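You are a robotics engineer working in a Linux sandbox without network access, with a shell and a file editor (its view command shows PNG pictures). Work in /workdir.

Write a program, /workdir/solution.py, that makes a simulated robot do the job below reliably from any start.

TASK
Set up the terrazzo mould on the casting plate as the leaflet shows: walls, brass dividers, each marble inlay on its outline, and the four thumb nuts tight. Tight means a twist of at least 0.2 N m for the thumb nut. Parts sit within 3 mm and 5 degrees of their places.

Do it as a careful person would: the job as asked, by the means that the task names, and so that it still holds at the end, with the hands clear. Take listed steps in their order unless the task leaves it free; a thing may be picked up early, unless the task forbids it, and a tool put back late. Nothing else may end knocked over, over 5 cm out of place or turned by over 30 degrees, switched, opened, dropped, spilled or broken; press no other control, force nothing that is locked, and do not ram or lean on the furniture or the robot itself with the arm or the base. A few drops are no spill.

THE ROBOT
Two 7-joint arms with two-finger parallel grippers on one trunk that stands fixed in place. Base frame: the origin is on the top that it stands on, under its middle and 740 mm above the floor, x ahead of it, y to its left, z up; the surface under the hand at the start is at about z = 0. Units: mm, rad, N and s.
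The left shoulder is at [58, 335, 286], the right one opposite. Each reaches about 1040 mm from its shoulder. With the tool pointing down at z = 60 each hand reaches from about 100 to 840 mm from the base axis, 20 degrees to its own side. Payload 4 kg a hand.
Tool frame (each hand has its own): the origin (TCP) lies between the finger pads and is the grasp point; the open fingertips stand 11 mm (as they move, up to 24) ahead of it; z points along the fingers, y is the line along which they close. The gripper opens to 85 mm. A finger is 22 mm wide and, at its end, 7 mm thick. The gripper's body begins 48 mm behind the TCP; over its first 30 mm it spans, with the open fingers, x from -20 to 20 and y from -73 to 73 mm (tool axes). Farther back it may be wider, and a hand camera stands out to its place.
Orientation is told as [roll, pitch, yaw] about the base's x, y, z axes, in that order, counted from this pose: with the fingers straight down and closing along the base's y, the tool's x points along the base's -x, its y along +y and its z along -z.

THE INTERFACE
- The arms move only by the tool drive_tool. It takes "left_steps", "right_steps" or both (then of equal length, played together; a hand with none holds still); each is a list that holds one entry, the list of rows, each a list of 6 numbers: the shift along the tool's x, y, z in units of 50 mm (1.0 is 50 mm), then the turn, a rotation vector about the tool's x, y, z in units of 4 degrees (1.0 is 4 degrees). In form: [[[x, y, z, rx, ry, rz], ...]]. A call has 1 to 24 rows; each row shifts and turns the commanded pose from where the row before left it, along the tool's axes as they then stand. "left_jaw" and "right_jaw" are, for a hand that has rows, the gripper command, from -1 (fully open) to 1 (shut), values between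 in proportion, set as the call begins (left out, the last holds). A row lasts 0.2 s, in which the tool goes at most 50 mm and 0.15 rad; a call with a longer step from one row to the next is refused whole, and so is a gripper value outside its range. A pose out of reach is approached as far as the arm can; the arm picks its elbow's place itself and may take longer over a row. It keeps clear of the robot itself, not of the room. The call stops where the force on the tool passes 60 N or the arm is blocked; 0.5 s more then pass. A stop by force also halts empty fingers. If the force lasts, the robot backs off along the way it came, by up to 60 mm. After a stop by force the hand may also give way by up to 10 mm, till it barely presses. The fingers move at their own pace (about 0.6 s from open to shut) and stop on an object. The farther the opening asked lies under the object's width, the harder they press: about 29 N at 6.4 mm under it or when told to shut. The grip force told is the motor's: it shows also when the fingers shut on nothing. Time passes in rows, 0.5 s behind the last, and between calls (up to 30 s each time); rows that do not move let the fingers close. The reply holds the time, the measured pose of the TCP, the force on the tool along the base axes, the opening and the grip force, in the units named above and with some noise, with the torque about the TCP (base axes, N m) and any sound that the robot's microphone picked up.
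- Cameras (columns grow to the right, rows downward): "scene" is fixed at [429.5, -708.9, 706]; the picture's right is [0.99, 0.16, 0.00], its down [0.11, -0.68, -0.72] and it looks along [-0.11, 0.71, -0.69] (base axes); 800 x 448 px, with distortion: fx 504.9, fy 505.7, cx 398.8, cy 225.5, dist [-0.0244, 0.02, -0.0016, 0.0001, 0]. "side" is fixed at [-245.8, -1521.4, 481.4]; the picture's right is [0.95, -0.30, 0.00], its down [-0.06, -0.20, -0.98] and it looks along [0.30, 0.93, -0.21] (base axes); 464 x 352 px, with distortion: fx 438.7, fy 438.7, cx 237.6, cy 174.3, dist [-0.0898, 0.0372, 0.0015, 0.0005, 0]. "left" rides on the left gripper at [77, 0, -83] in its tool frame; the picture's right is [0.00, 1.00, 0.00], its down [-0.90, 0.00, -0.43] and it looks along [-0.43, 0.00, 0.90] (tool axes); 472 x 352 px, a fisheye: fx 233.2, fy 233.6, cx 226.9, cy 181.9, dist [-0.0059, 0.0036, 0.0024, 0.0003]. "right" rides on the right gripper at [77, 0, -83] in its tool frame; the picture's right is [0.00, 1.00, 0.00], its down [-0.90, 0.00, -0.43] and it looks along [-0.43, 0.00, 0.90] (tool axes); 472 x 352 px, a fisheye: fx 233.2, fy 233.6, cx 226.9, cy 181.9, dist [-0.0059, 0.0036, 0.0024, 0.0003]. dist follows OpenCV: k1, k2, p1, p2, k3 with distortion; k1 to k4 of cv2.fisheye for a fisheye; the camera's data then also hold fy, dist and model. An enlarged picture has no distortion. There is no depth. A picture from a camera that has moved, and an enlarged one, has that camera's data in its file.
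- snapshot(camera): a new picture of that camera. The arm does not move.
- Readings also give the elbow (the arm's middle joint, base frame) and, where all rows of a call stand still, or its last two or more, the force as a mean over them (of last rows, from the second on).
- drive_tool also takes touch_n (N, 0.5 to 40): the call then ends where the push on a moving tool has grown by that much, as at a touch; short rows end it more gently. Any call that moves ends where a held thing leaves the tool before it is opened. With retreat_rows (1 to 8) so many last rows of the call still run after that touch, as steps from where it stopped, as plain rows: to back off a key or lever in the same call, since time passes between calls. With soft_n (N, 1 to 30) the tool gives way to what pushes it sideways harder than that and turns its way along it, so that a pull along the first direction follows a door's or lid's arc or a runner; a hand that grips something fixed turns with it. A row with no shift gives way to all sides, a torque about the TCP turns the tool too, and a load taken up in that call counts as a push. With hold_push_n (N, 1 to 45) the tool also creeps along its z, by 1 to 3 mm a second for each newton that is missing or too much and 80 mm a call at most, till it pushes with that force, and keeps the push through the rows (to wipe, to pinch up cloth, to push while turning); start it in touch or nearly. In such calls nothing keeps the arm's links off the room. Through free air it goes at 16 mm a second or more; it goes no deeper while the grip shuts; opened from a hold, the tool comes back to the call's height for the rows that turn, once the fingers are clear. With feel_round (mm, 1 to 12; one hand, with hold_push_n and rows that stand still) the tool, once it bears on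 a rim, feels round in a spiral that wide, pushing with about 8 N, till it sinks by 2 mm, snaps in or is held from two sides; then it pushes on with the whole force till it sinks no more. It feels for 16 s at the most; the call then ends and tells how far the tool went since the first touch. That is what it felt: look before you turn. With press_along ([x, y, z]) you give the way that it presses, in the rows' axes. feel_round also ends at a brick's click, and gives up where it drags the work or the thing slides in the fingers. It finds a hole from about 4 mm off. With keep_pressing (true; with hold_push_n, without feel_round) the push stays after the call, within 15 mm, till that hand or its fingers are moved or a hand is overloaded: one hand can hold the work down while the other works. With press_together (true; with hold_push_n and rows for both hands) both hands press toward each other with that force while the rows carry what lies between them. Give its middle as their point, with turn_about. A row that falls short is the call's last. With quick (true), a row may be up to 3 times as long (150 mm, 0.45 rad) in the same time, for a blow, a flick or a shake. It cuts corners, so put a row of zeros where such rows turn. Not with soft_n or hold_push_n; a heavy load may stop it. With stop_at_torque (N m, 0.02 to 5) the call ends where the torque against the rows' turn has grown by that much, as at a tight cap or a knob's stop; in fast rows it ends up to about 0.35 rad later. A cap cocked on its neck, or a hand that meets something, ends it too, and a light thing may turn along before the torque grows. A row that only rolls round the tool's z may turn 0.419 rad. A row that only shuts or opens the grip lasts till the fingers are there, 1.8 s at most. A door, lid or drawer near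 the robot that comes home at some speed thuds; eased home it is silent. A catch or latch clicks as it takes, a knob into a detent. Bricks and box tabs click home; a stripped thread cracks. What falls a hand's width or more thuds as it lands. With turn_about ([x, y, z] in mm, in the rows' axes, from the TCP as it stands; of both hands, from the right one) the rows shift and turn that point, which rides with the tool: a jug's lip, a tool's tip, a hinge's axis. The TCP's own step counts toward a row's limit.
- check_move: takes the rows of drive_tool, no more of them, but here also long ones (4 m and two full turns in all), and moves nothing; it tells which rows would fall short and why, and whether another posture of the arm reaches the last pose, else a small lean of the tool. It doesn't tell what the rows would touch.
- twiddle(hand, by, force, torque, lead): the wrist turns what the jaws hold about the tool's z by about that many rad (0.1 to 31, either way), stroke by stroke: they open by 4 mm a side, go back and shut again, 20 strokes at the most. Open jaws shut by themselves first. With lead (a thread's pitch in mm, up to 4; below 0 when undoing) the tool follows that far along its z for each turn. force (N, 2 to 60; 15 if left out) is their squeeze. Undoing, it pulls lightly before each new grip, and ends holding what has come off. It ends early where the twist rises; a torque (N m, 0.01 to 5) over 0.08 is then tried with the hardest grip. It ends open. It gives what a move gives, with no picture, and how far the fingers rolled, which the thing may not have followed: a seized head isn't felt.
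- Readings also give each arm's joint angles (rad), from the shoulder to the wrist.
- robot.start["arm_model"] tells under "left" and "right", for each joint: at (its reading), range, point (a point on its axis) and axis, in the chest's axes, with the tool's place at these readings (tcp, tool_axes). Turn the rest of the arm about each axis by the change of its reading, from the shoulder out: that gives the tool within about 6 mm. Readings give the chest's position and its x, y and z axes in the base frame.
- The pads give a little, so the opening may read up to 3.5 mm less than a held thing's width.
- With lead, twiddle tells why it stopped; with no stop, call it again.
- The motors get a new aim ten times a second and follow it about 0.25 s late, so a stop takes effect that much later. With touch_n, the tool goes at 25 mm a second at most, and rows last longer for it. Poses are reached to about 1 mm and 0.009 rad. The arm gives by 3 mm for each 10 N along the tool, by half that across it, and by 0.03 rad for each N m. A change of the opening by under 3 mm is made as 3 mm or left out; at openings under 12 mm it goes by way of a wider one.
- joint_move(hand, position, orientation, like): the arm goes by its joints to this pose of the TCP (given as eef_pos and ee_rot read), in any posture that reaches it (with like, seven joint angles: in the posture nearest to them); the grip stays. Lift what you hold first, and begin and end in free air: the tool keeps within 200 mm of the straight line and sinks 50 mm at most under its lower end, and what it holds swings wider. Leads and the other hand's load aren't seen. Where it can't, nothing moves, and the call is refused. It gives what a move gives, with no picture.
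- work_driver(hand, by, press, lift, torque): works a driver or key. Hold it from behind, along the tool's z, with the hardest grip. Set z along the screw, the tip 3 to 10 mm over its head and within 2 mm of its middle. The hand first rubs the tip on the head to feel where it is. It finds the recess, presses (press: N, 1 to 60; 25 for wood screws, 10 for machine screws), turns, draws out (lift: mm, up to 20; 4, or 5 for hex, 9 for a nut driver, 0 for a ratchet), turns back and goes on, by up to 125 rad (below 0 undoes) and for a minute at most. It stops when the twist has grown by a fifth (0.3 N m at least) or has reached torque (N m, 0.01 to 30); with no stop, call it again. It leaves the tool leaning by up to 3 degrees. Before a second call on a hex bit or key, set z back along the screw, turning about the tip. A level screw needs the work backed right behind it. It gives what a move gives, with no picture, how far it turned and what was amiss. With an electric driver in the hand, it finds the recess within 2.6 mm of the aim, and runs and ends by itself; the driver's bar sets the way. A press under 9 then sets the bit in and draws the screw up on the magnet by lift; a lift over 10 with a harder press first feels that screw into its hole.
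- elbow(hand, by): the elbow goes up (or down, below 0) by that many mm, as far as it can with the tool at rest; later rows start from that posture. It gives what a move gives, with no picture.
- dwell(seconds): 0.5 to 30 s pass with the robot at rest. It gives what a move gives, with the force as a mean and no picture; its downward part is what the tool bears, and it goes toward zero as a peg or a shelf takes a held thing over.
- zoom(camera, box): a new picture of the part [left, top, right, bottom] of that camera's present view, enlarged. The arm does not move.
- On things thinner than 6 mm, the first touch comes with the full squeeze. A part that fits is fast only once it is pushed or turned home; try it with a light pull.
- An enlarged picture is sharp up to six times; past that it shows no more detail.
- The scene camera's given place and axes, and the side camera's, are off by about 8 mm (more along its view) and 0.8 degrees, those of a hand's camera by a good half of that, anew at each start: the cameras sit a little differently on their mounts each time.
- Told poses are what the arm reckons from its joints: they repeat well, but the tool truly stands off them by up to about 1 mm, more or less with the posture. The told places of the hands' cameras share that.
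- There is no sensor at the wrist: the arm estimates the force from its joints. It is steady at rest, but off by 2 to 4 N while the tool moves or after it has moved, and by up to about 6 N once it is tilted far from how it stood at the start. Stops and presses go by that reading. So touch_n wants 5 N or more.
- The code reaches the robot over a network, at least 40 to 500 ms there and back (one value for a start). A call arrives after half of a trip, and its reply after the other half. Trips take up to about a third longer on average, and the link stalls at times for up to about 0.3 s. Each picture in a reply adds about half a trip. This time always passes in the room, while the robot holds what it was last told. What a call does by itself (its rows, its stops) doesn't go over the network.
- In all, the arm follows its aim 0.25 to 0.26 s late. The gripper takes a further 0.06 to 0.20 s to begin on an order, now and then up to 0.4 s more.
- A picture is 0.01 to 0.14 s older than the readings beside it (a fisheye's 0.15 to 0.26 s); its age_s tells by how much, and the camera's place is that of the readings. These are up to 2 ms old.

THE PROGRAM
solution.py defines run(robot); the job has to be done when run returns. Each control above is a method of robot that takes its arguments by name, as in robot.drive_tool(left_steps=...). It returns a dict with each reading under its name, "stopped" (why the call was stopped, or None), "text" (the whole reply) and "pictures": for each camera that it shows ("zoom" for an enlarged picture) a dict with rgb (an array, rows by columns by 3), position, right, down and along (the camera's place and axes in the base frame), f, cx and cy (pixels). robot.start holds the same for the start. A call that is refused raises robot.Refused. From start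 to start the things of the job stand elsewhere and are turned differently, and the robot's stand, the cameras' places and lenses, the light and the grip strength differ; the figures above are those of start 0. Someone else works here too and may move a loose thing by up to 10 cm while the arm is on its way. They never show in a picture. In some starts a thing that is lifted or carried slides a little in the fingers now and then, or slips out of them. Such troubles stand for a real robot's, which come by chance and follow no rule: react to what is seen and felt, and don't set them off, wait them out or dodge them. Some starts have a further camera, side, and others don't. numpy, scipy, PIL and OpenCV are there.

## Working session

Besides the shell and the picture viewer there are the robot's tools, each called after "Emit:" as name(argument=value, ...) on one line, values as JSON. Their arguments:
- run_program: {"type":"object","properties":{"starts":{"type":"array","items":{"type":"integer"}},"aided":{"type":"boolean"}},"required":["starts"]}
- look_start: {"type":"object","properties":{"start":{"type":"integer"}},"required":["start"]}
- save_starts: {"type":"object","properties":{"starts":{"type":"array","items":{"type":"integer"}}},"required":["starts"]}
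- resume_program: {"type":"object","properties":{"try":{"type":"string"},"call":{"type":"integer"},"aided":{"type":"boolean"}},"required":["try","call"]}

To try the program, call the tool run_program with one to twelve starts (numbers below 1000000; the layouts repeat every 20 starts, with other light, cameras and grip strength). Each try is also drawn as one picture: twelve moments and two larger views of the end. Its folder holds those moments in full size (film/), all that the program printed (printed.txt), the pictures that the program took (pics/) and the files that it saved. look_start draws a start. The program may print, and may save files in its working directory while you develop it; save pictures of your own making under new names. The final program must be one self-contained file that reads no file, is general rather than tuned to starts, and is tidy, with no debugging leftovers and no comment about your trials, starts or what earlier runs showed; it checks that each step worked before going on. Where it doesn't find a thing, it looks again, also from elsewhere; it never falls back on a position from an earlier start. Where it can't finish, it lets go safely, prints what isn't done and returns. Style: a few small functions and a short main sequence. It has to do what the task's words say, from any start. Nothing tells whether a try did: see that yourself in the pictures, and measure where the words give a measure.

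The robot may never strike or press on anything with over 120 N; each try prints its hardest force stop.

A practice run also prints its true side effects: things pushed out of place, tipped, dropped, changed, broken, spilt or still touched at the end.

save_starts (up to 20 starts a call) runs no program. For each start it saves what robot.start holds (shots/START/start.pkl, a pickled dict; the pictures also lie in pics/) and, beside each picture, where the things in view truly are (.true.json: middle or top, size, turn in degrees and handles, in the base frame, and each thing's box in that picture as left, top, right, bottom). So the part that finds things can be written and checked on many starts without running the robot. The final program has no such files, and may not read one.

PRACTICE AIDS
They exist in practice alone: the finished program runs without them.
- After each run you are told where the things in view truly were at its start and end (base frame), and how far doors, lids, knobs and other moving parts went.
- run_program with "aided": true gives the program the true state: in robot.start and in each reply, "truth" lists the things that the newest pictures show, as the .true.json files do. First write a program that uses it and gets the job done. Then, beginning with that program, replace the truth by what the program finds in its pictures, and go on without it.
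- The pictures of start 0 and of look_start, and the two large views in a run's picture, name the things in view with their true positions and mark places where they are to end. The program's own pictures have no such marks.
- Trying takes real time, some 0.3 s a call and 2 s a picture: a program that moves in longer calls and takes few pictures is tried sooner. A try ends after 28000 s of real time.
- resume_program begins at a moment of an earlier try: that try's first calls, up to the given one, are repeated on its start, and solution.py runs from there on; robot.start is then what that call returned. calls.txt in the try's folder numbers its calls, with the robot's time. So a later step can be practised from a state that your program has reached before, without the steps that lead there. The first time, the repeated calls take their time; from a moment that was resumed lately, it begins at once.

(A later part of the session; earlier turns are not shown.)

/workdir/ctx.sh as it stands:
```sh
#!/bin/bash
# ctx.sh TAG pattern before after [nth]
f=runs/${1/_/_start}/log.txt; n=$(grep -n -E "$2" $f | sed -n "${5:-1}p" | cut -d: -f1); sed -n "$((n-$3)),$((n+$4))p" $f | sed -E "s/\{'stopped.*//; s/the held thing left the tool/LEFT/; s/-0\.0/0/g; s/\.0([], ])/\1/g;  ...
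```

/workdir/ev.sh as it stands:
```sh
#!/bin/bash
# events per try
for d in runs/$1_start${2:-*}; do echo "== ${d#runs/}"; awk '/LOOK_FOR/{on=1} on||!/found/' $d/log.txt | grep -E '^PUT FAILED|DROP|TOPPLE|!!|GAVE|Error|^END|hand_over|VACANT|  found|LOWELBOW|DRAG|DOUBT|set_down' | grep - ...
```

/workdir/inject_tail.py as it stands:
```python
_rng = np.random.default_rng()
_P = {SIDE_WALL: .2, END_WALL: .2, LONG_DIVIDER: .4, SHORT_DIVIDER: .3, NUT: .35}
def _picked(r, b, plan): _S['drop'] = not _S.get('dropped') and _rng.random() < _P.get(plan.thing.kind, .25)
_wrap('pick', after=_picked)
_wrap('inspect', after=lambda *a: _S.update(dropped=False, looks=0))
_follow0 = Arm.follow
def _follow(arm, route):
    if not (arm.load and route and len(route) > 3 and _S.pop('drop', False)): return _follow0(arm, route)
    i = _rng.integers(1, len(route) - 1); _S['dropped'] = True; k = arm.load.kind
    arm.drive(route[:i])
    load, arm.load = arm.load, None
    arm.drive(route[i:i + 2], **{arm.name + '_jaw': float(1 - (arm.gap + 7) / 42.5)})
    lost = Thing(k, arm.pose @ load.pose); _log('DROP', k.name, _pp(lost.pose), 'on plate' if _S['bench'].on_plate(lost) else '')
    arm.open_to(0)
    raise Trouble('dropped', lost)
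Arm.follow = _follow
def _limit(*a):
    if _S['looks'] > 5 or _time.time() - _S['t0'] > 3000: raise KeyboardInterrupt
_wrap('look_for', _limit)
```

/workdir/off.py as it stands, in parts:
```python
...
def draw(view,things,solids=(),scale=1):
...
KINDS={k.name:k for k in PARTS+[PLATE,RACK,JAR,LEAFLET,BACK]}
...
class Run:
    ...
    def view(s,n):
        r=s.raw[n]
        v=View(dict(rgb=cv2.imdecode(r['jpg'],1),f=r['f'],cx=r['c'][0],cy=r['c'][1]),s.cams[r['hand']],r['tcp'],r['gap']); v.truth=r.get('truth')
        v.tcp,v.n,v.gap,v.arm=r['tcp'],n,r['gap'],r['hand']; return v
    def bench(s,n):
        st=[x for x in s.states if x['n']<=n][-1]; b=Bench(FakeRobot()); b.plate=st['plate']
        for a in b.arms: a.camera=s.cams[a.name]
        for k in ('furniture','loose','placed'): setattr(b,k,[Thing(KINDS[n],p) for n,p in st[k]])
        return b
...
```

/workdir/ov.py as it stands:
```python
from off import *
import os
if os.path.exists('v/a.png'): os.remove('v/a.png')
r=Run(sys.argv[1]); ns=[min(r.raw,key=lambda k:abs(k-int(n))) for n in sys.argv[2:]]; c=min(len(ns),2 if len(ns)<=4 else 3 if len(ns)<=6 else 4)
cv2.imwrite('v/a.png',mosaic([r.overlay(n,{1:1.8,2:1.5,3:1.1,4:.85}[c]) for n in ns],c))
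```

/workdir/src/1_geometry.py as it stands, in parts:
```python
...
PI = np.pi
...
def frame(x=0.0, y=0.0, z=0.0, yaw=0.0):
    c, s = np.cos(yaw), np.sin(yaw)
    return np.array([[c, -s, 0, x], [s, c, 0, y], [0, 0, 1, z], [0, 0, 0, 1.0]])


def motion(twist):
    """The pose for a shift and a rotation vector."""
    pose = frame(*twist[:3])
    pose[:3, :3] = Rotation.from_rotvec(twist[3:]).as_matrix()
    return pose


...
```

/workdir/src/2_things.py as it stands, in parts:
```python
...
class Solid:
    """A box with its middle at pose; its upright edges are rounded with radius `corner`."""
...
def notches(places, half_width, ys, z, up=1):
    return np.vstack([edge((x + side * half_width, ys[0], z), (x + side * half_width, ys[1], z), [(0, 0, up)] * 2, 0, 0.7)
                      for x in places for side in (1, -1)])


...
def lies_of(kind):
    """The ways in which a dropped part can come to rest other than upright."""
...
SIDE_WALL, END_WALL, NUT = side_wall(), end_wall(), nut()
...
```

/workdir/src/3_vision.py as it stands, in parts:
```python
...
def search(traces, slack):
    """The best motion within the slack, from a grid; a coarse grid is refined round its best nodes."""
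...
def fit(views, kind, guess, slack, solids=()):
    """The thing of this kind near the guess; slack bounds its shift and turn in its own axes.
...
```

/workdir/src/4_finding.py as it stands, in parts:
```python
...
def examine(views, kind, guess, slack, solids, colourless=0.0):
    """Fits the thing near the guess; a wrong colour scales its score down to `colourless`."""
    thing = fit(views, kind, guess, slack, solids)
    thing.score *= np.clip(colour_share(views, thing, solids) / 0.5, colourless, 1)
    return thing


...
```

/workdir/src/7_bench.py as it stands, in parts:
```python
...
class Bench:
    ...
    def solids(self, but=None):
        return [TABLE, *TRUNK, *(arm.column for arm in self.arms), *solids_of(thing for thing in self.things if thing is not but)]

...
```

View /workdir/v/a.png

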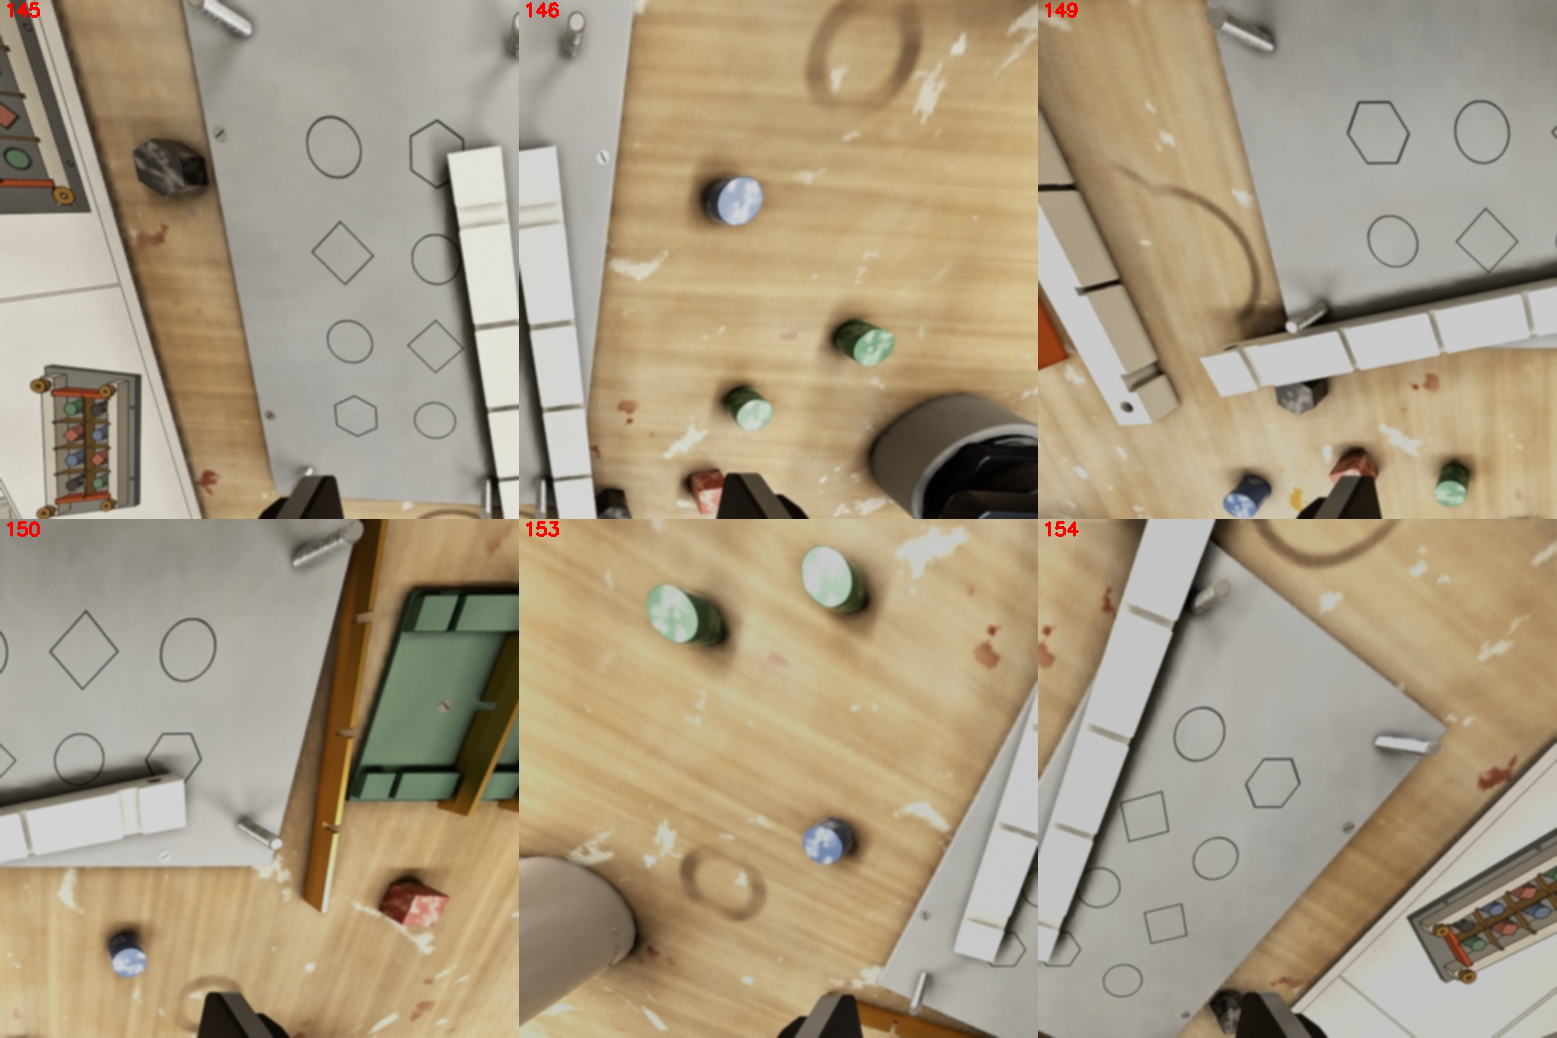

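```bash
cd /workdir; grep -l -E "wall/[01]" runs/*/log.txt; grep -h -E "found.*wall/[01]" runs/01[5-9]*/log.txt runs/020*/log.txt | cut -c1-260 | head -20
cat > t73.py <<'E'
from off import *
import re
for f in sorted(glob.glob('runs/*/log.txt')):
    tag=f.split('/')[1].replace('_start','_')
    for line in open(f):
        m=re.match(r"  found [a-z ]* \[([0-9, ]+)\] \[\('((?:side|end) wall)/([01])', ([0-9.]+), \[([-0-9, ]+)\](.*)",line)
        if not m: continue
        r=Run(tag); ns=[int(x) for x in m.group(1).split(',')]; p=[int(x) for x in m.group(5).split(',')]
        try: views=[r.view(n) for n in ns]
        except KeyError: continue
        b=r.bench(ns[0]); part=KINDS[m.group(2)]
        pose=frame(*p[:3])@motion(np.r_[0,0,0,Rotation.from_euler('xyz',p[3:],degrees=True).as_rotvec()])
        out=[]
        for i,k in enumerate(lies_of(part)):
            for spin in (0,PI):
                t=examine(views,k,pose@frame(yaw=spin),[4,3,0,0,0,0.02],b.solids()); out.append('%d/%d %.2f'%(i,spin>0,t.score))
        print(tag,ns[-1],m.group(2),m.group(3),p,out,m.group(6)[:60])
E
timeout 550 python t73.py
```

```text
runs/014_start11/log.txt
runs/014_start8/log.txt
runs/017_start18/log.txt
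runs/017_start4/log.txt
runs/017_start9/log.txt
runs/019_start0/log.txt
runs/019_start1/log.txt
runs/019_start6/log.txt
runs/020_start43/log.txt
runs/020_start48/log.txt
  found side wall [148, 149] [('side wall/1', 0.78, [285.3, 137.6, -0.0, -179.4], 'TRUE [-116.7, -1.2, 0.0] yaw 0 tilt 90')]
  found side wall [207, 208] [('side wall/1', 0.97, [401.8, 139.5, 0.0, 0.6], 'TRUE [0.2, 0.5, 0.0] yaw -180 tilt 90')]
  found side wall [231, 232] [('side wall/1', 0.66, [408.7, 31.9, -0.0, -114.7], 'TRUE [-1.1, -0.2, 13.0] yaw 180 tilt 92')]
  found side wall [253, 254] [('side wall/1', 0.66, [471.9, 49.5, 0.0, -123.7], 'TRUE [25.6, -3.2, 14.0] yaw 179 tilt 93')]
  found side wall [294, 295] [('side wall/1', 0.53, [161.8, -124.6, 0.0, 12.7], 'TRUE [143.9, -58.3, 17.0] yaw -103 tilt 0')]
  found side wall [130, 131] [('side wall/1', 0.71, [495.3, -136.0, 0.0, 122.1], 'TRUE [89.1, -14.2, 15.0] yaw -0 tilt 90')]
  found end wall [163, 164] [('end wall/1', 0.56, [643.2, 192.6, -0.0, -74.2], 'TRUE [1.6, -11.0, 9.2] yaw -179 tilt 0')]
  found side wall [116, 117, 122, 123, 126, 127] [('side wall', 0.79, [447, 284, 0, 0, 0, -178], 'TRUE [-0.3, 0.2, -0.0] yaw 0 tilt 0')] next [('side wall', 0.74, [447, 284, 0, 0, 0, -178]), ('side wall/1', 0.64, [447, 286, 3, 1, 0, -178])]
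  found side wall [127, 128, 131, 132, 135, 136] [('side wall', 0.79, [430, -2, 15, 0, 0, 101], 'TRUE [-0.4, 0.9, 0.0] yaw 0 tilt 0')] next [('side wall/1', 0.64, [430, 0, 15, 0, 0, 101]), ('side wall/1', 0.6, [428, -2, 15, 0, 0, -79])]
  found side wall [92, 93, 96, 97, 100, 101] [('side wall', 0.82, [296, 83, 15, 0, 0, -51], 'TRUE [0.1, 0.4, -0.0] yaw -0 tilt 0')] next [('side wall', 0.79, [296, 83, 15, 1, 0, -51]), ('side wall/1', 0.71, [297, 83, 15, 0, 0, 129])]
  found end wall [242, 243, 248, 249, 252, 253] [('end wall', 0.76, [377, 134, 30, 0, -14, -165], 'TRUE [-1.2, -0.1, 0.1] yaw 0 tilt 14')] next [('end wall', 0.46, [317, 118, 44, 0, 13, 15]), ('end wall/1', 0.43, [380, 137, 42, 28, -14, -165])]
  found side wall [145, 146, 149, 150, 153, 154] [('side wall/1', 0.79, [305, -40, 15, 0, 0, -79], '')] next [('side wall/1', 0.79, [305, -40, 15, 0, 0, 101]), ('side wall/1', 0.79, [305, -40, 14, -2, 0, 101])]
  found side wall [79, 80, 84, 85, 88, 89] [('side wall', 0.83, [338, 200, 0, 0, 0, -1], '')] next [('side wall', 0.79, [338, 200, -1, 0, 0, -1]), ('side wall/1', 0.7, [338, 202, 0, 0, 0, 179])]
  found side wall [191, 192, 198, 199, 202, 203] [('side wall', 1.0, [455, -50, 15, 0, 0, 90], '')] next [('side wall', 0.8, [456, -50, 15, 0, 0, 90]), ('side wall/1', 0.63, [454, -49, 15, 0, 0, -90])]
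020_43 154 side wall 1 [305, -40, 15, 0, 0, -79] ['0/0 0.52', '0/1 0.56', '1/0 0.79', '1/1 0.79'] , '')] next [('side wall/1', 0.79, [305, -40, 15, 0, 0, 101]
```

```bash
cd /workdir; cat > t74.py <<'E'
from off import *
r=Run('020_43')
ims=[]
for n in (163,167,71,84):
    n=min(r.raw,key=lambda k:abs(k-n)); v=r.view(n); im=np.clip(v.rgb,0,255).astype(np.uint8)[...,::-1]; print(n,im.shape)
    ims.append(cv2.resize(im,None,fx=1.7,fy=1.7,interpolation=cv2.INTER_CUBIC))
cv2.imwrite('v/a.png',mosaic(ims,2))
E
python t74.py; grep -n -E "fit \[(163|167|159|160|161)\]" runs/020_start43/log.txt | cut -c1-150
```

```text
163 (472, 472, 3)
167 (472, 472, 3)
71 (472, 472, 3)
84 (472, 472, 3)
186:    fit [159] black hexagon inlay 0.85 [253.6, 67.9, -0.0, -0.0, 0.0, 52.7] d [-0.0, 0.2, 0.0, 0.0, -0.0, -1.2] 
187:    fit [159] black hexagon inlay 0.84 [510.0, -171.2, -0.0, -0.0, 0.0, 29.0] d [1.4, -0.4, 0.0, -0.0, 0.0, 0.6] 
188:    fit [159] blue round inlay 0.82 [212.8, -171.0, 0.0, 0.0, -0.0, -0.0] d [0.2, 0.8, -0.0, 0.0, -0.0, -0.0] 
189:    fit [159] red square inlay 0.85 [178.1, 43.9, 0.0, 0.0, -0.0, 16.5] d [0.3, -0.1, -0.0, 0.0, -0.0, 1.7] 
190:    fit [159] green round inlay 0.72 [167.6, -33.4, -0.0, -0.0, -0.0, 0.0] d [-0.0, 0.3, -0.0, 0.0, -0.0, 0.0] 
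191:    fit [159] side wall/1 0.91 [304.7, -39.4, 15.0, 0.0, -0.0, -79.1] d [-0.5, -0.2, -0.0, -0.0, 0.0, 0.1] 
196:    fit [163] side wall/1 0.87 [304.9, -39.9, 15.0, 0.0, -0.0, -79.1] d [0.6, 0.1, 0.0, 0.0, -0.0, -0.0] 
202:    fit [167] side wall/1 0.89 [304.4, -39.4, 15.0, -0.0, -0.0, -79.1] d [-0.6, -0.3, 0.0, -0.0, 0.0, 0.0] 
```

View /workdir/v/a.png

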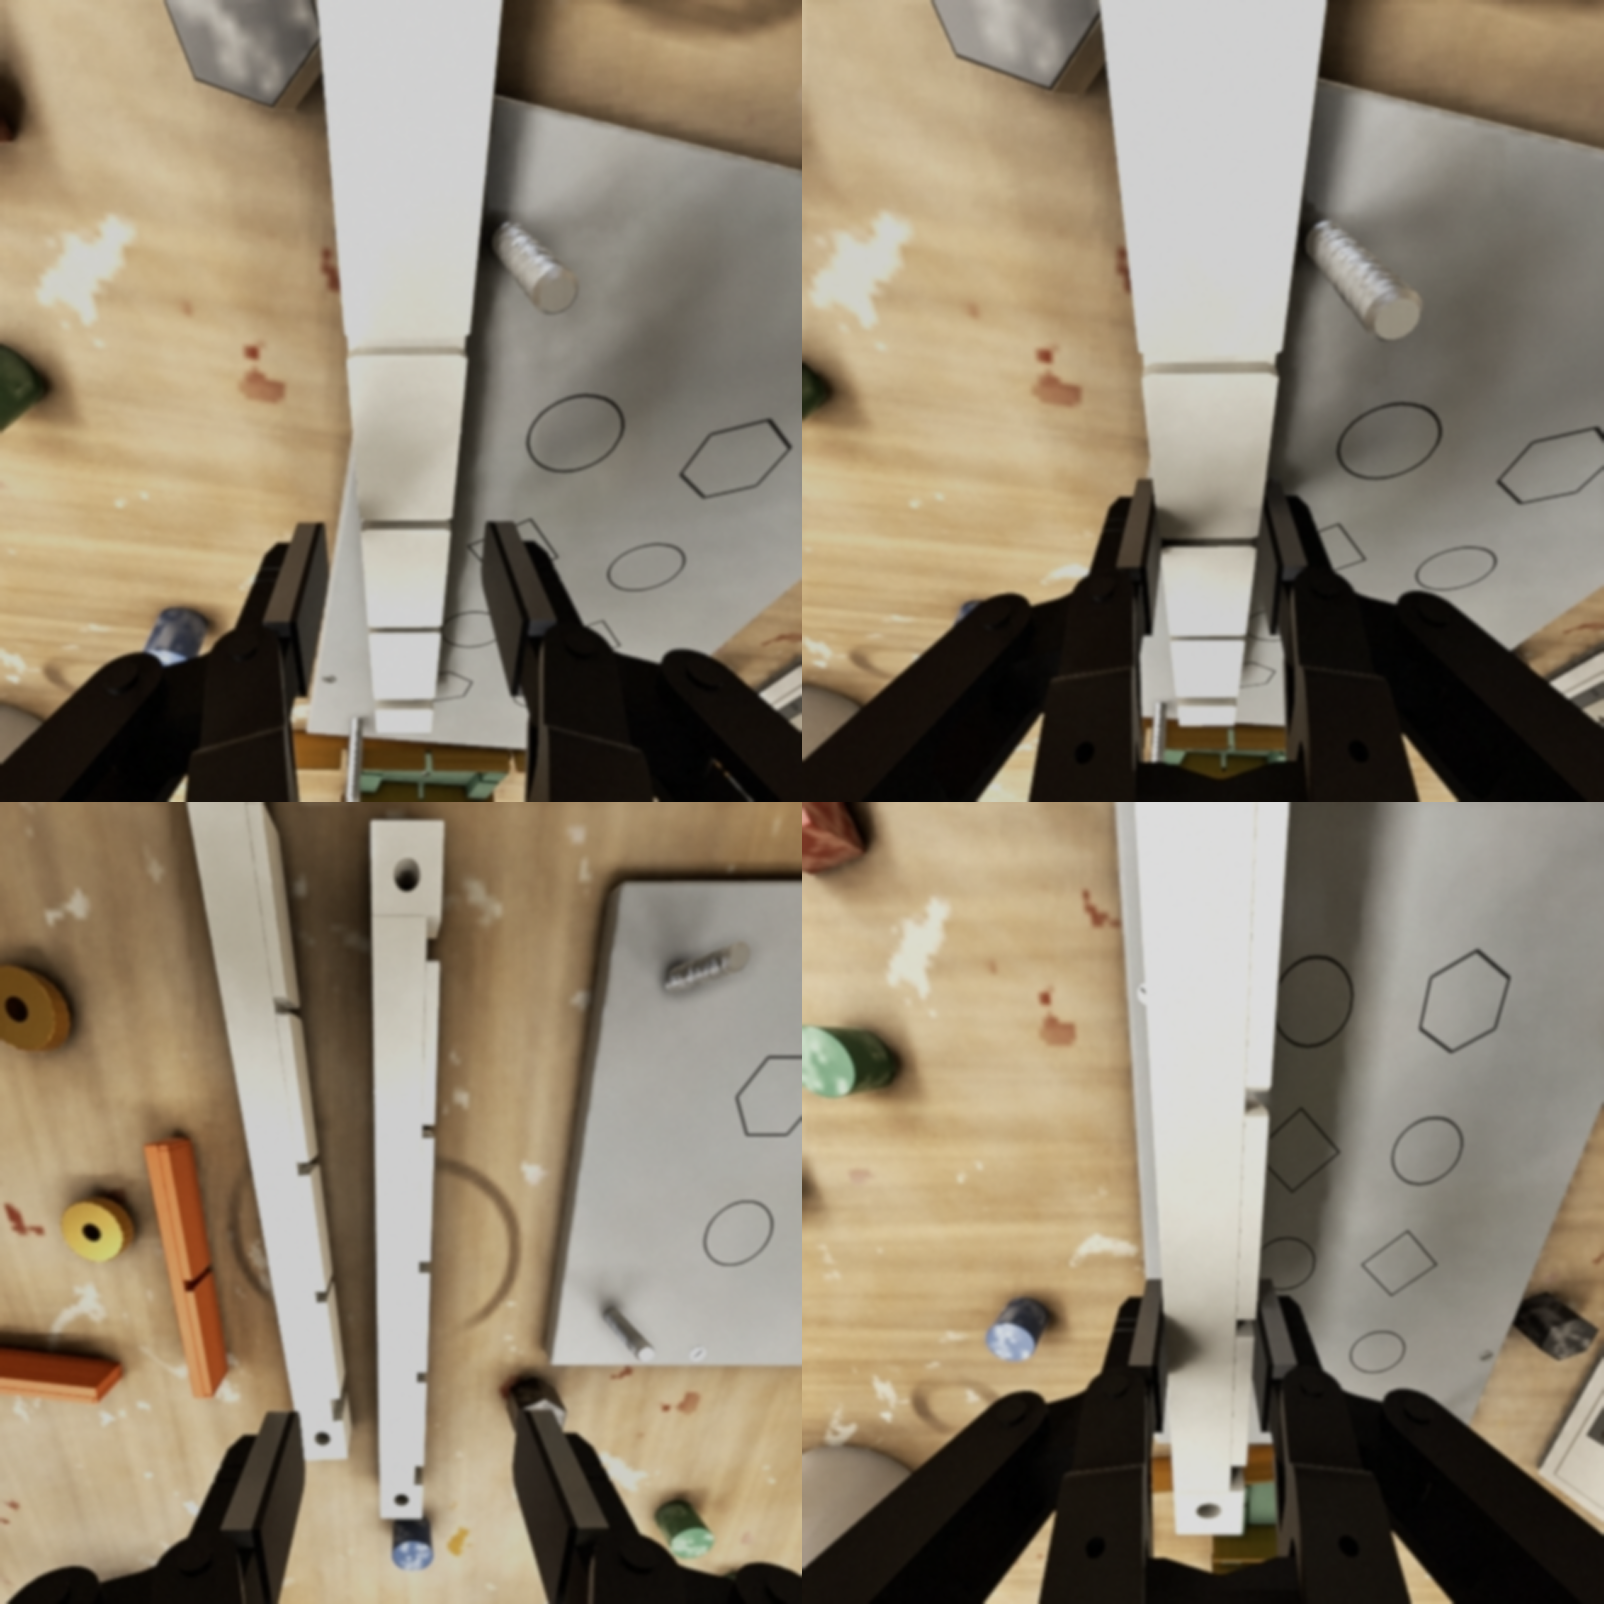

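```bash
cd /workdir; cp -r src /workdir/old/src_020; cat > t75.py <<'E'
from off import *
import re
def slots_of(kind):
    up=lies_of(kind)[0]
    S=[(x,1.9) for x in (-58,0,58)]+[(-121,5.5),(121,5.5)] if kind is SIDE_WALL else [(0,1.9)]
    e=np.vstack([notches([x],w,(-11,11),up.height) for x,w in S])[::2]
    return replace(up,edges=e)
ims=[]
for f in sorted(glob.glob('runs/01[4-9]*/log.txt')+glob.glob('runs/020*/log.txt')):
    tag=f.split('/')[1].replace('_start','_')
    if not re.search(r'fit \[[0-9, ]+\] (side|end) wall/',open(f).read()): continue
    r=Run(tag); k=0
    for F in r.fits:
        if re.match('(side|end) wall/',F['kind']) and F['score']>.5 and F['slack'][1]>7:
            views=[r.view(n) for n in F['views']]; part=KINDS[F['kind']].part
            t=fit(views,slots_of(part),F['pose'],[1.5,0.1,0,0,0,0],[Solid(*x) for x in F['solids']])
            print(tag,F['views'],F['kind'],'%.2f'%F['score'],'slots %.2f'%t.score); k+=1
            if k<=1:
                im=draw(views[0],[t],scale=.9); cv2.putText(im,'%s %d'%(tag,F['views'][0]),(4,16),0,.6,(0,0,255),2); ims.append(im)
cv2.imwrite('v/a.png',mosaic(ims[:12],4))
E
timeout 550 python t75.py; grep -c "" inject_tail.py; cat topple_tail.py | head -40
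```

```text
014_11 [181] end wall/1 0.91 slots 0.02
014_11 [181] end wall/1 0.90 slots 0.02
014_8 [239] end wall/1 0.91 slots 0.01
014_8 [239] end wall/1 0.89 slots 0.01
017_18 [213] side wall/1 0.97 slots 0.12
017_18 [213] side wall/1 0.95 slots 0.12
017_18 [237] side wall/1 0.71 slots 0.03
017_18 [237] side wall/1 0.69 slots 0.04
017_18 [259] side wall/1 0.63 slots 0.01
017_18 [259] side wall/1 0.62 slots 0.01
020_43 [159] side wall/1 0.91 slots 0.91
19
_rng = np.random.default_rng()
def _topple(b, kind, pitch, roll, over=None, drop=0):
    target = b.plate @ [p for st in STEPS for k, p in st if k is kind][0]
    for _ in range(3):
        b.setbacks = []
        plan = approach(b, kind, target); arm = plan.arm; pick(b, plan)
        if plan.grip[2, 2] < -.999 and not plan.thing.kind.righted: break
        set_down(b, stand_up(b, arm), target)
    else: raise Trouble('no topple')
    tilt = turn(0, np.radians(roll)) @ turn(1, np.radians(pitch)); grip = inverse(arm.load.pose); others = [s for s in b.solids() if s is not TABLE]
    tool = grip @ tilt; part = tool @ arm.load.pose
    low = min(apply(part, kind.skin)[:, 2].min(), apply(tool, hand_points(width_of(kind) + 22))[:, 2].min())
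    spots = [frame(x, y, 6 + drop - low, yaw) for x, y, yaw in grid(np.arange(160, 600, 40), np.arange(-440, 441, 40), np.arange(12) * PI / 6)]
    if over is not None: spots = [b.plate @ frame(*over, 36 - low, yaw) for yaw in np.arange(12) * PI / 6]
    spots = sorted([s for s in spots if arm.strain(s @ tool) < 1.2], key=lambda s: norm((s - arm.pose)[:2, 3]) + 100 * _rng.random())
    spot = next(s for room in (60, 40, 25, -99) for s in spots if clearance(apply(s @ part, kind.skin) * [1, 1, .3], others) > room and clearance(apply(s @ tool, hand_points(60)), others) > min(room, 15) + 104 * (room < 0) and arm.route(raised(s @ tool, 30), b.solids()))
    arm.travel(raised(spot @ tool, 30), b.solids()); arm.move(spot @ tool)
    lost, arm.load = arm.held, None; _log('TOPPLE', kind.name, pitch, roll, over, _pp(lost.pose))
    arm.open_to(width_of(kind) + 22); arm.move(raised(arm.pose, 30) @ frame(z=-30))
    return lost, target
def _rescue(b, kind, lost, target):
    trouble = Trouble('toppled', lost); b.setbacks = []
    for _ in range(7):
        try:
            if trouble:
                free_hands(b, target)
                if trouble.lost: look_for(b, kind, trouble.lost)
            trouble = None; _dump(b)
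            if not any(t.kind.part is kind and (t.kind.righted or b.on_plate(t)) for t in b.loose): _log('RESCUED', kind.name, 'call', _S['n']); return
            plan = approach(b, kind, target); pick(b, plan); set_down(b, stand_up(b, plan.arm), target)
            if not b.loose[-1].kind.righted:
                t = b.loose[-1]; look_from(b, *lookout(b, t.pose[:3, 3], 125, 50, np.arange(12) * PI / 6)[0]); arm = min(b.arms, key=lambda a: a.pose[2, 3])
                b.review([arm.view_of(surroundings(t.kind, t.pose, 22))])
                if t not in b.loose: raise Trouble('fell again', t)
        except Trouble as t:
            trouble = t
            if _S.pop('failed', None): break
    _log('NOT RESCUED', kind.name, 'call', _S['n']); free_hands(b, target)
def _trials(b, tests):
    for kind, *how in tests:
```

View /workdir/v/a.png

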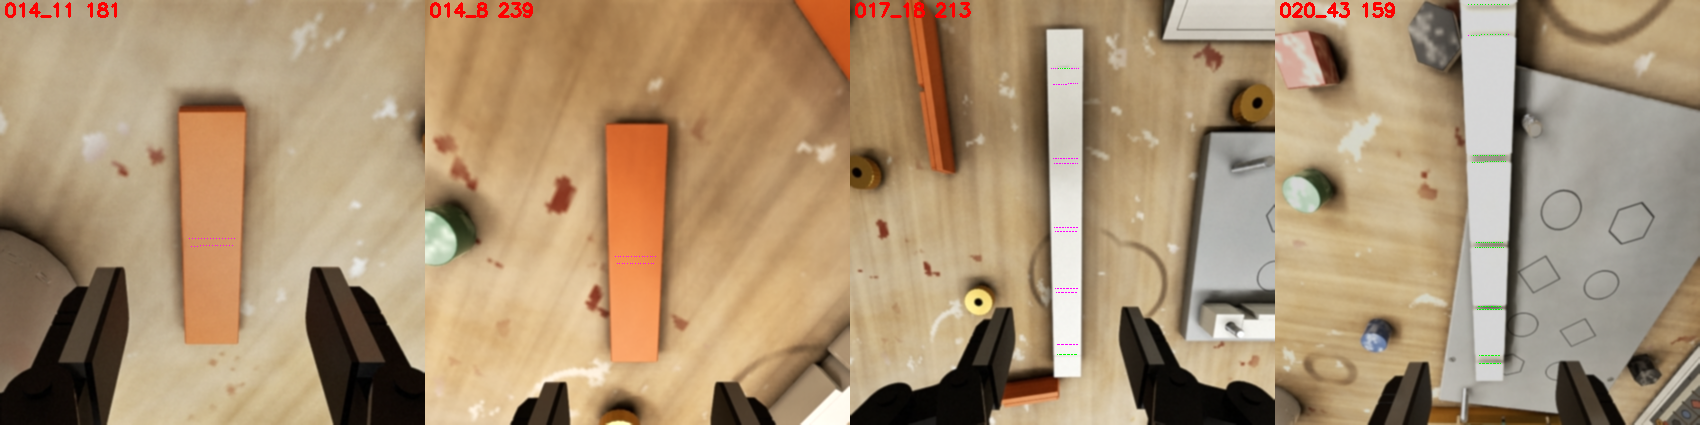

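```bash
cd /workdir; N=40 W=150 ./ev.sh 020 51; N=40 W=150 ./ev.sh 020 44;  N=50 W=110 ./ev.sh 020 40; W=150 ./ctx.sh 020_51 "isn't where it was call 807" 14 2
```

```text
== 020_start51
set_down;DOUBT (thumb nut 0.84 [604 223 0 0 0 0] );!! the thumb nut isnt where it was call 785;!! the plate isnt seen call 798;found 798 [(thumb nut 0.89 [604 297 0 0 0 0] )];DOUBT (thumb nut 0.89 [604 297 0 0 0 0] );!! the thumb nut isnt where it was call 807;!! the plate isnt seen call 821;found 821 [(thumb nut 0.87 [604 297 0 0 0 0] )];DOUBT (thumb nut 0.87 [604 297 0 0 0 0] );!! the thumb nut isnt where it was call 831;!! the plate isnt seen call 845;found 845 [(thumb nut/1 0.68 [612 304 3 0 -56 40] )];set_down;END real 4575 cpu 187 calls 910 pics 215;
== 020_start44
!! the short slipped out call 337;found 350 [(short 0.91 [385 -450 6 0 0 0] )];DOUBT (black hexagon 0.85 [204 -56 0 0 0 16] );!! the black hexagon isnt where it was call 399;found 413 [(black hexagon 0.85 [129 -20 0 0 0 23] )];set_down;!! the thumb nut isnt seen upright in the hand call 743;set_down;END real 4350 cpu 133 calls 870 pics 216;
== 020_start40
set_down;!! the end wall slipped out call 238;found 251 [(end wall 0 [157 -53 0 0 0 60] )];!! the short slipped out call 350;found 363 [(short 0.92 [384 -350 6 0 0 0] )];!! the short slipped out call 381;found 394 [(short 0.92 [384 -310 6 0 0 0] )];!! the short slipped out call 409;found 421 [(short/0 0.93 [401 -247 15 0 0 -153] )];hand_over;!! the short slipped out call 478;found 491 [(short 0.92 [384 -350 6 0 0 0] )];!! the short slipped out call 508;found 520 [(short/0 0.81 [402 -286 15 0 0 170] )];hand_over;!! the black hexagon slipped out call 673;found 687 [(black hexagon 0 [404 88 15 0 0 31] )];DOUBT (black hexagon 0 [404 88 15 0 0 31] );DRAG (black hexagon 0 [404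 88 15 0 0 31] ) [9.   0.19 0.  ];!! the fingers cant get at the black hexagon call 699;found 713 [(black hexagon 0 [423 -81 12 -20 15 47] )];DOUBT (black hexagon 0 [423 -81 12 -20 15 47] );!! there is no way to take the black hexagon call 713;!! the fingers cant get at the black hexagon call 713;found 726 [(black hexagon 1 [414 86 15 0 0 30] )];!! the green round slipped out call 879;found 893 [(green round 0.81 [251 47 0 0 -1 0] )];END real 5462 cpu 339 calls 1121 pics 288;
 checked [789 790 793 794 797 798] 
 found thumb nut [789 790 793 794 797 798] [('thumb nut' 0.89 [604 297 0 0 0 0] '')] next [('thumb nut' 0.84 [604 297 0 -1 1 0]) ('thumb nut/1' 0.68 [
PUT thumb nut [-139 -70] call 798 real 3908
 approach
 plan thumb nut left c1.9 off0 d13 p0 r0 o43  [604.4 297 0 0 0 30]
 #800 l 1 {'left_jaw': -0.18} t1868 [604 222.4 147.2] F [2 0.6 1.1] g 50.4    
 #801 l 15  t1872 [604.6 296.8 87.5] F [2.2 -0.1 1.4] g 50.4    
 #802 l 2  t1872 [604.4 296.7 87.6] F [3.1 0.1 1.3] g 50.4    
 plan thumb nut left c1.4 off0 d13 p0 r0 o43  [604.4 297 0 0 0 30]
 pick
 #805 l 1 {'left_jaw': 01} t1874 [603.6 297.5 87.5] F [3.1 0 1.2] g 43.2    
 #806 l 2  t1875 [604.7 296.6 59.7] F [1.4 0.8 1.4] g 43.2    
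 fit [807] thumb nut 0.00 [604.4 297 0 0 0 30] d [0 0 0 0 0 0] 
 DOUBT ('thumb nut' 0.89 [604 297 0 0 0 0] '')
 !! the thumb nut isn't where it was call 807
 free_hands
 #808 l 11  t1878 [604.8 296.6 115.3] F [1.3 1 -1.2] g 43.2    
```

```bash
cd /workdir; grep furniture runs/020_start51/log.txt; python ov.py 020_51 785 793 803 807 845 852; W=150 ./ctx.sh 020_51 "found thumb nut .834|thumb nut/1', 0.68, .612" 0 32 2
```

```text
  furniture [('leaflet', 0.75, [558.7, -200.9]), ('wall of the room', 0.64, [776.9, -200.6]), ('rack', 0.57, [385.1, -488.7]), ('jar', 0.49, [662.4, 320.8])]sed: -e expression #1, char 5: invalid usage of line address 0
```

View /workdir/v/a.png

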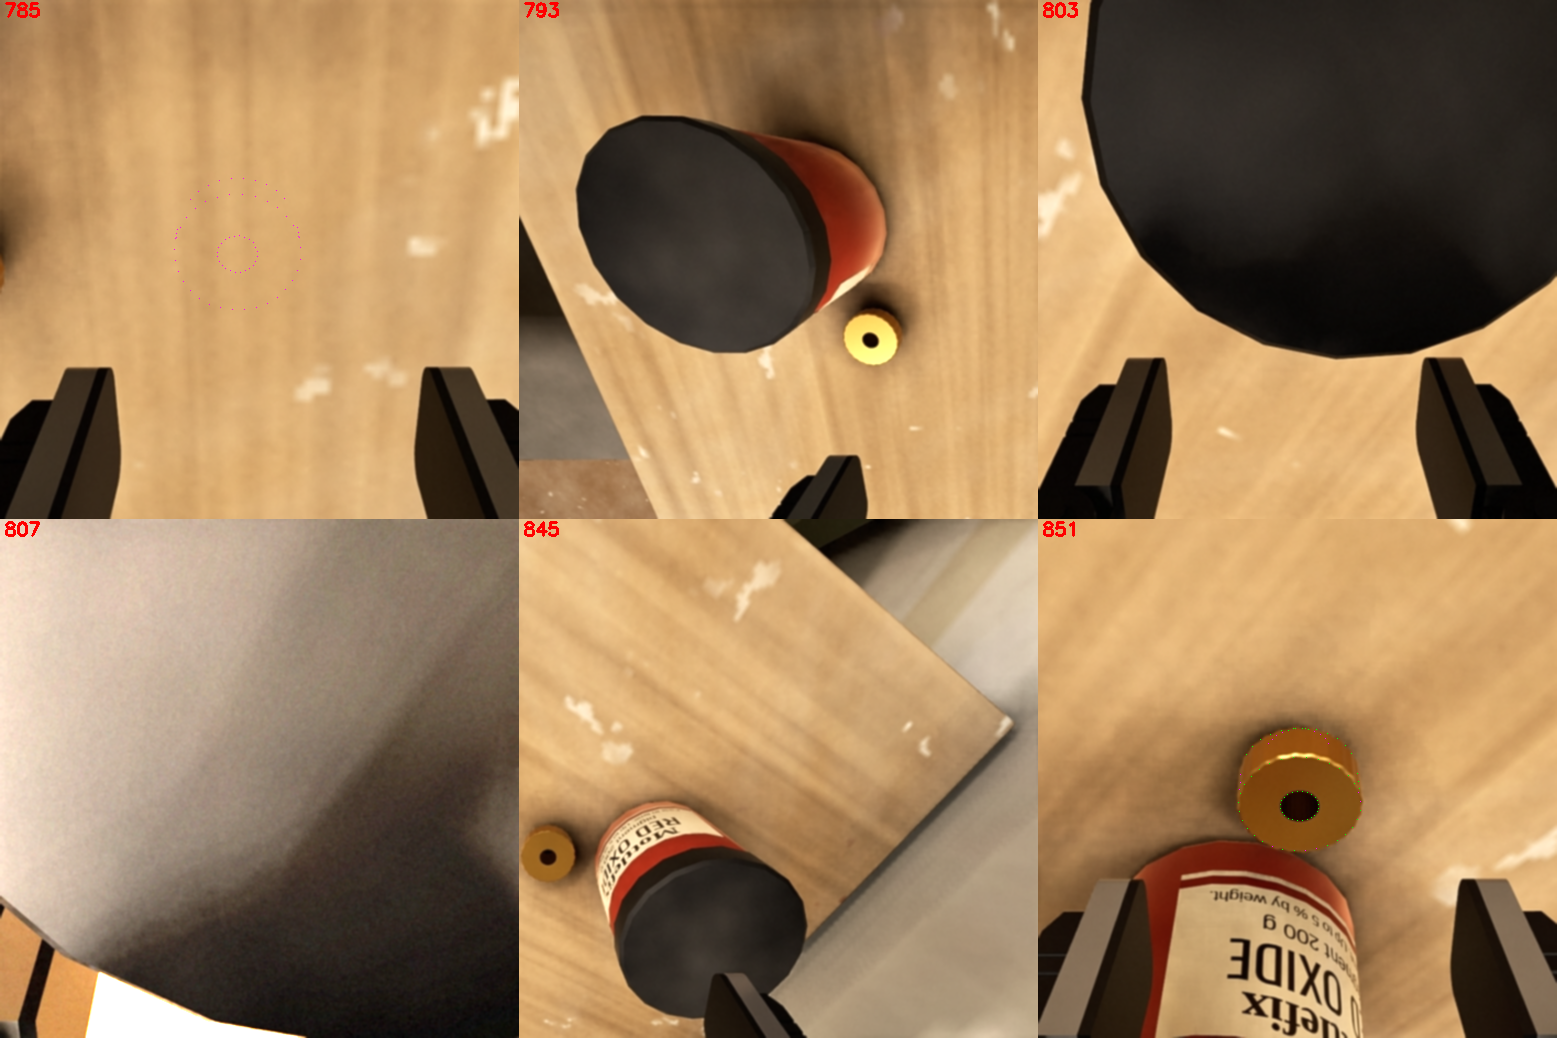

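```bash
cd /workdir; W=150 ./ctx.sh 020_40 "slipped out call 350" 9 0; W=150 ./ctx.sh 020_40 "slipped out call 381" 6 0;  W=150 ./ctx.sh 020_40 "slipped out call 409" 5 0; W=150 ./ctx.sh 020_40 "slipped out call 478" 5 0; grep "plan short" runs/020_start40/log.txt | uniq | cut -c1-70 | awk 'NR%2==0'; W=150 ./ctx.sh 020_44 "seen upright in the hand call 743" 12 0; python ov.py 020_44 735 739 743 752
```

```text
 #344 r 2  t658 [405.7 -350.1 68.3] F [0.3 0.3 0.7] g 18.4    
 #345 r 2  t659 [404.9 -350.1 68.3] F [0.4 0.2 1.5] g 18.4    
 settled [0.3 0.4 0.3 -0.1 0.2 0]
 #346 r 12 {'touch_n': 11.2} t662 [404.5 -350 36.5] F [-1.9 0.2 2.1] g 18.4    
 #347 r 2  t664 [405.4 -350 36.4] F [-1.2 0 1.7] g 18.4    
 settled [-0.2 0.5 0.4 -0.1 -0.1 0]
 #348 r 1 {'right_jaw': 1.0} t665 [405.3 -350 36.3] F [-1.2 -0.1 1.7] g 2.8    
 fit [349] short divider 0.86 [384.5 -350.2 6 0.1 0 0] d [-0.6 -0.3 0 0 0 0] 
 #350 r 5  t667 [405.5 -349.5 68.3] F [-1.3 -0.9 1] g 0   STOP in row 5 (right hand): LEFT 
 !! the short divider slipped out call 350
 #377 r 2  t734 [405.2 -311 36.6] F [-2.5 -1.3 1.5] g 18.4    
 #378 r 2  t735 [405 -310 36.4] F [-2.6 -0.6 1.3] g 18.4    
 settled [0 0.4 0.4 0.3 -0.1 0.1]
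 #379 r 1 {'right_jaw': 1.0} t736 [405 -310 36.3] F [-2.7 -1.4 0.8] g 2.8    
 fit [380] short divider 0.85 [384.9 -310.3 6 -0.3 0 -0.4] d [-0.1 -0.3 0 0 0 0] 
 #381 r 5  t739 [404.7 -309.6 68.7] F [-0.2 0.5 1.7] g 0   STOP in row 5 (right hand): LEFT 
 !! the short divider slipped out call 381
 #406 r 1 {'right_jaw': 1.0} t805 [405.3 -270.2 35.8] F [0.8 -0.8 1.4] g 2.8    
 fit [407] short divider 0.83 [384.5 -270.3 6 0.2 0 -0.2] d [-0.5 -0.3 0 0 0 0] 
 #408 r 5  t808 [405.1 -270 67.6] F [0.4 -1.7 -1] g 2.8    
 set_in
 #409 r 24  t810 [420.7 -202.4 122.3] F [0.5 -1.6 1] g 0   STOP in row 9 (right hand): LEFT 
 !! the short divider slipped out call 409
 #475 r 12 {'touch_n': 11.2} t959 [404.5 -349.2 36.3] F [0.7 -0.8 1.8] g 18.4    
 settled [-0.1 0.4 0.3 -0.1 -0.1 -0.1]
 #476 r 1 {'right_jaw': 1.0} t961 [404.8 -349.3 36.5] F [-0.4 -1 2.9] g 2.8    
 fit [477] short divider 0.83 [384.2 -349.5 6 0 0 -0.1] d [-0.2 -0.3 0 0 0 0] 
 #478 r 5  t963 [404.7 -349.3 68.3] F [-1 0.5 1.4] g 0   STOP in row 5 (right hand): LEFT 
 !! the short divider slipped out call 478
  plan short divider right c1.3 off20 d18 p0 r0 o18  [385.2, -350.3, 6
  plan short divider right c1.2 off20 d18 p0 r0 o18  [384.9, -310.2, 6
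  plan short divider right c1.4 off20 d18 p0 r0 o18  [385.1, -270.2, 6
  plan short divider/0 right c3.1 off3 d-0 p12 r0 o39 RELAY [401.0, -2
  plan short divider right c1.0 off20 d18 p0 r0 o18  [384.7, -349.7, 6
  plan short divider right c1.2 off20 d18 p0 r0 o18  [384.9, -310.3, 6
  plan short divider/0 right c2.1 off3 d-0 p12 r0 o39 RELAY [402.0, -2
  plan short divider right c1.0 off20 d18 p0 r0 o18  [384.5, -350.0, 6
 settled [-0.3 -0.1 -0.2 0.1 0.1 0.1]
 #735 l 12 {'touch_n': 11.2} t1451 [408.9 266 29.4] F [1.1 -1.3 1.1] g 43.3    
 #736 l 2  t1452 [409 266.1 29.6] F [1.2 -1.1 0.9] g 43.3    
 #737 l 2  t1453 [407.9 266.3 30.1] F [2.1 -0.1 -0.1] g 43.3    
 settled [0.5 0 0.7 -0.1 -0.3 -0.2]
 #738 l 1 {'left_jaw': 1.0} t1455 [407.9 266.2 29.8] F [1.7 0.6 0] g 27.3    
 fit [739] thumb nut 0.92 [408.2 266.1 0 0.1 0 -0.2] d [-0.2 -0.1 0 0 0 0] 
 #740 l 5  t1457 [407.4 265.9 60.4] F [0.5 -0.8 -1.8] g 27.3    
 set_in
 #741 l 17  t1461 [454.8 39.5 106.1] F [-0.7 1.5 0.2] g 26    
 #742 l 2  t1462 [455.4 39.6 107.8] F [-0.4 1.7 -0.3] g 26    
 held 743 thumb nut 0.53 [455.5 39.3 74.4 0 0.1 -90] d [0.1 0.2 -3.6 0 0 0] 
 !! the thumb nut isn't seen upright in the hand call 743
```

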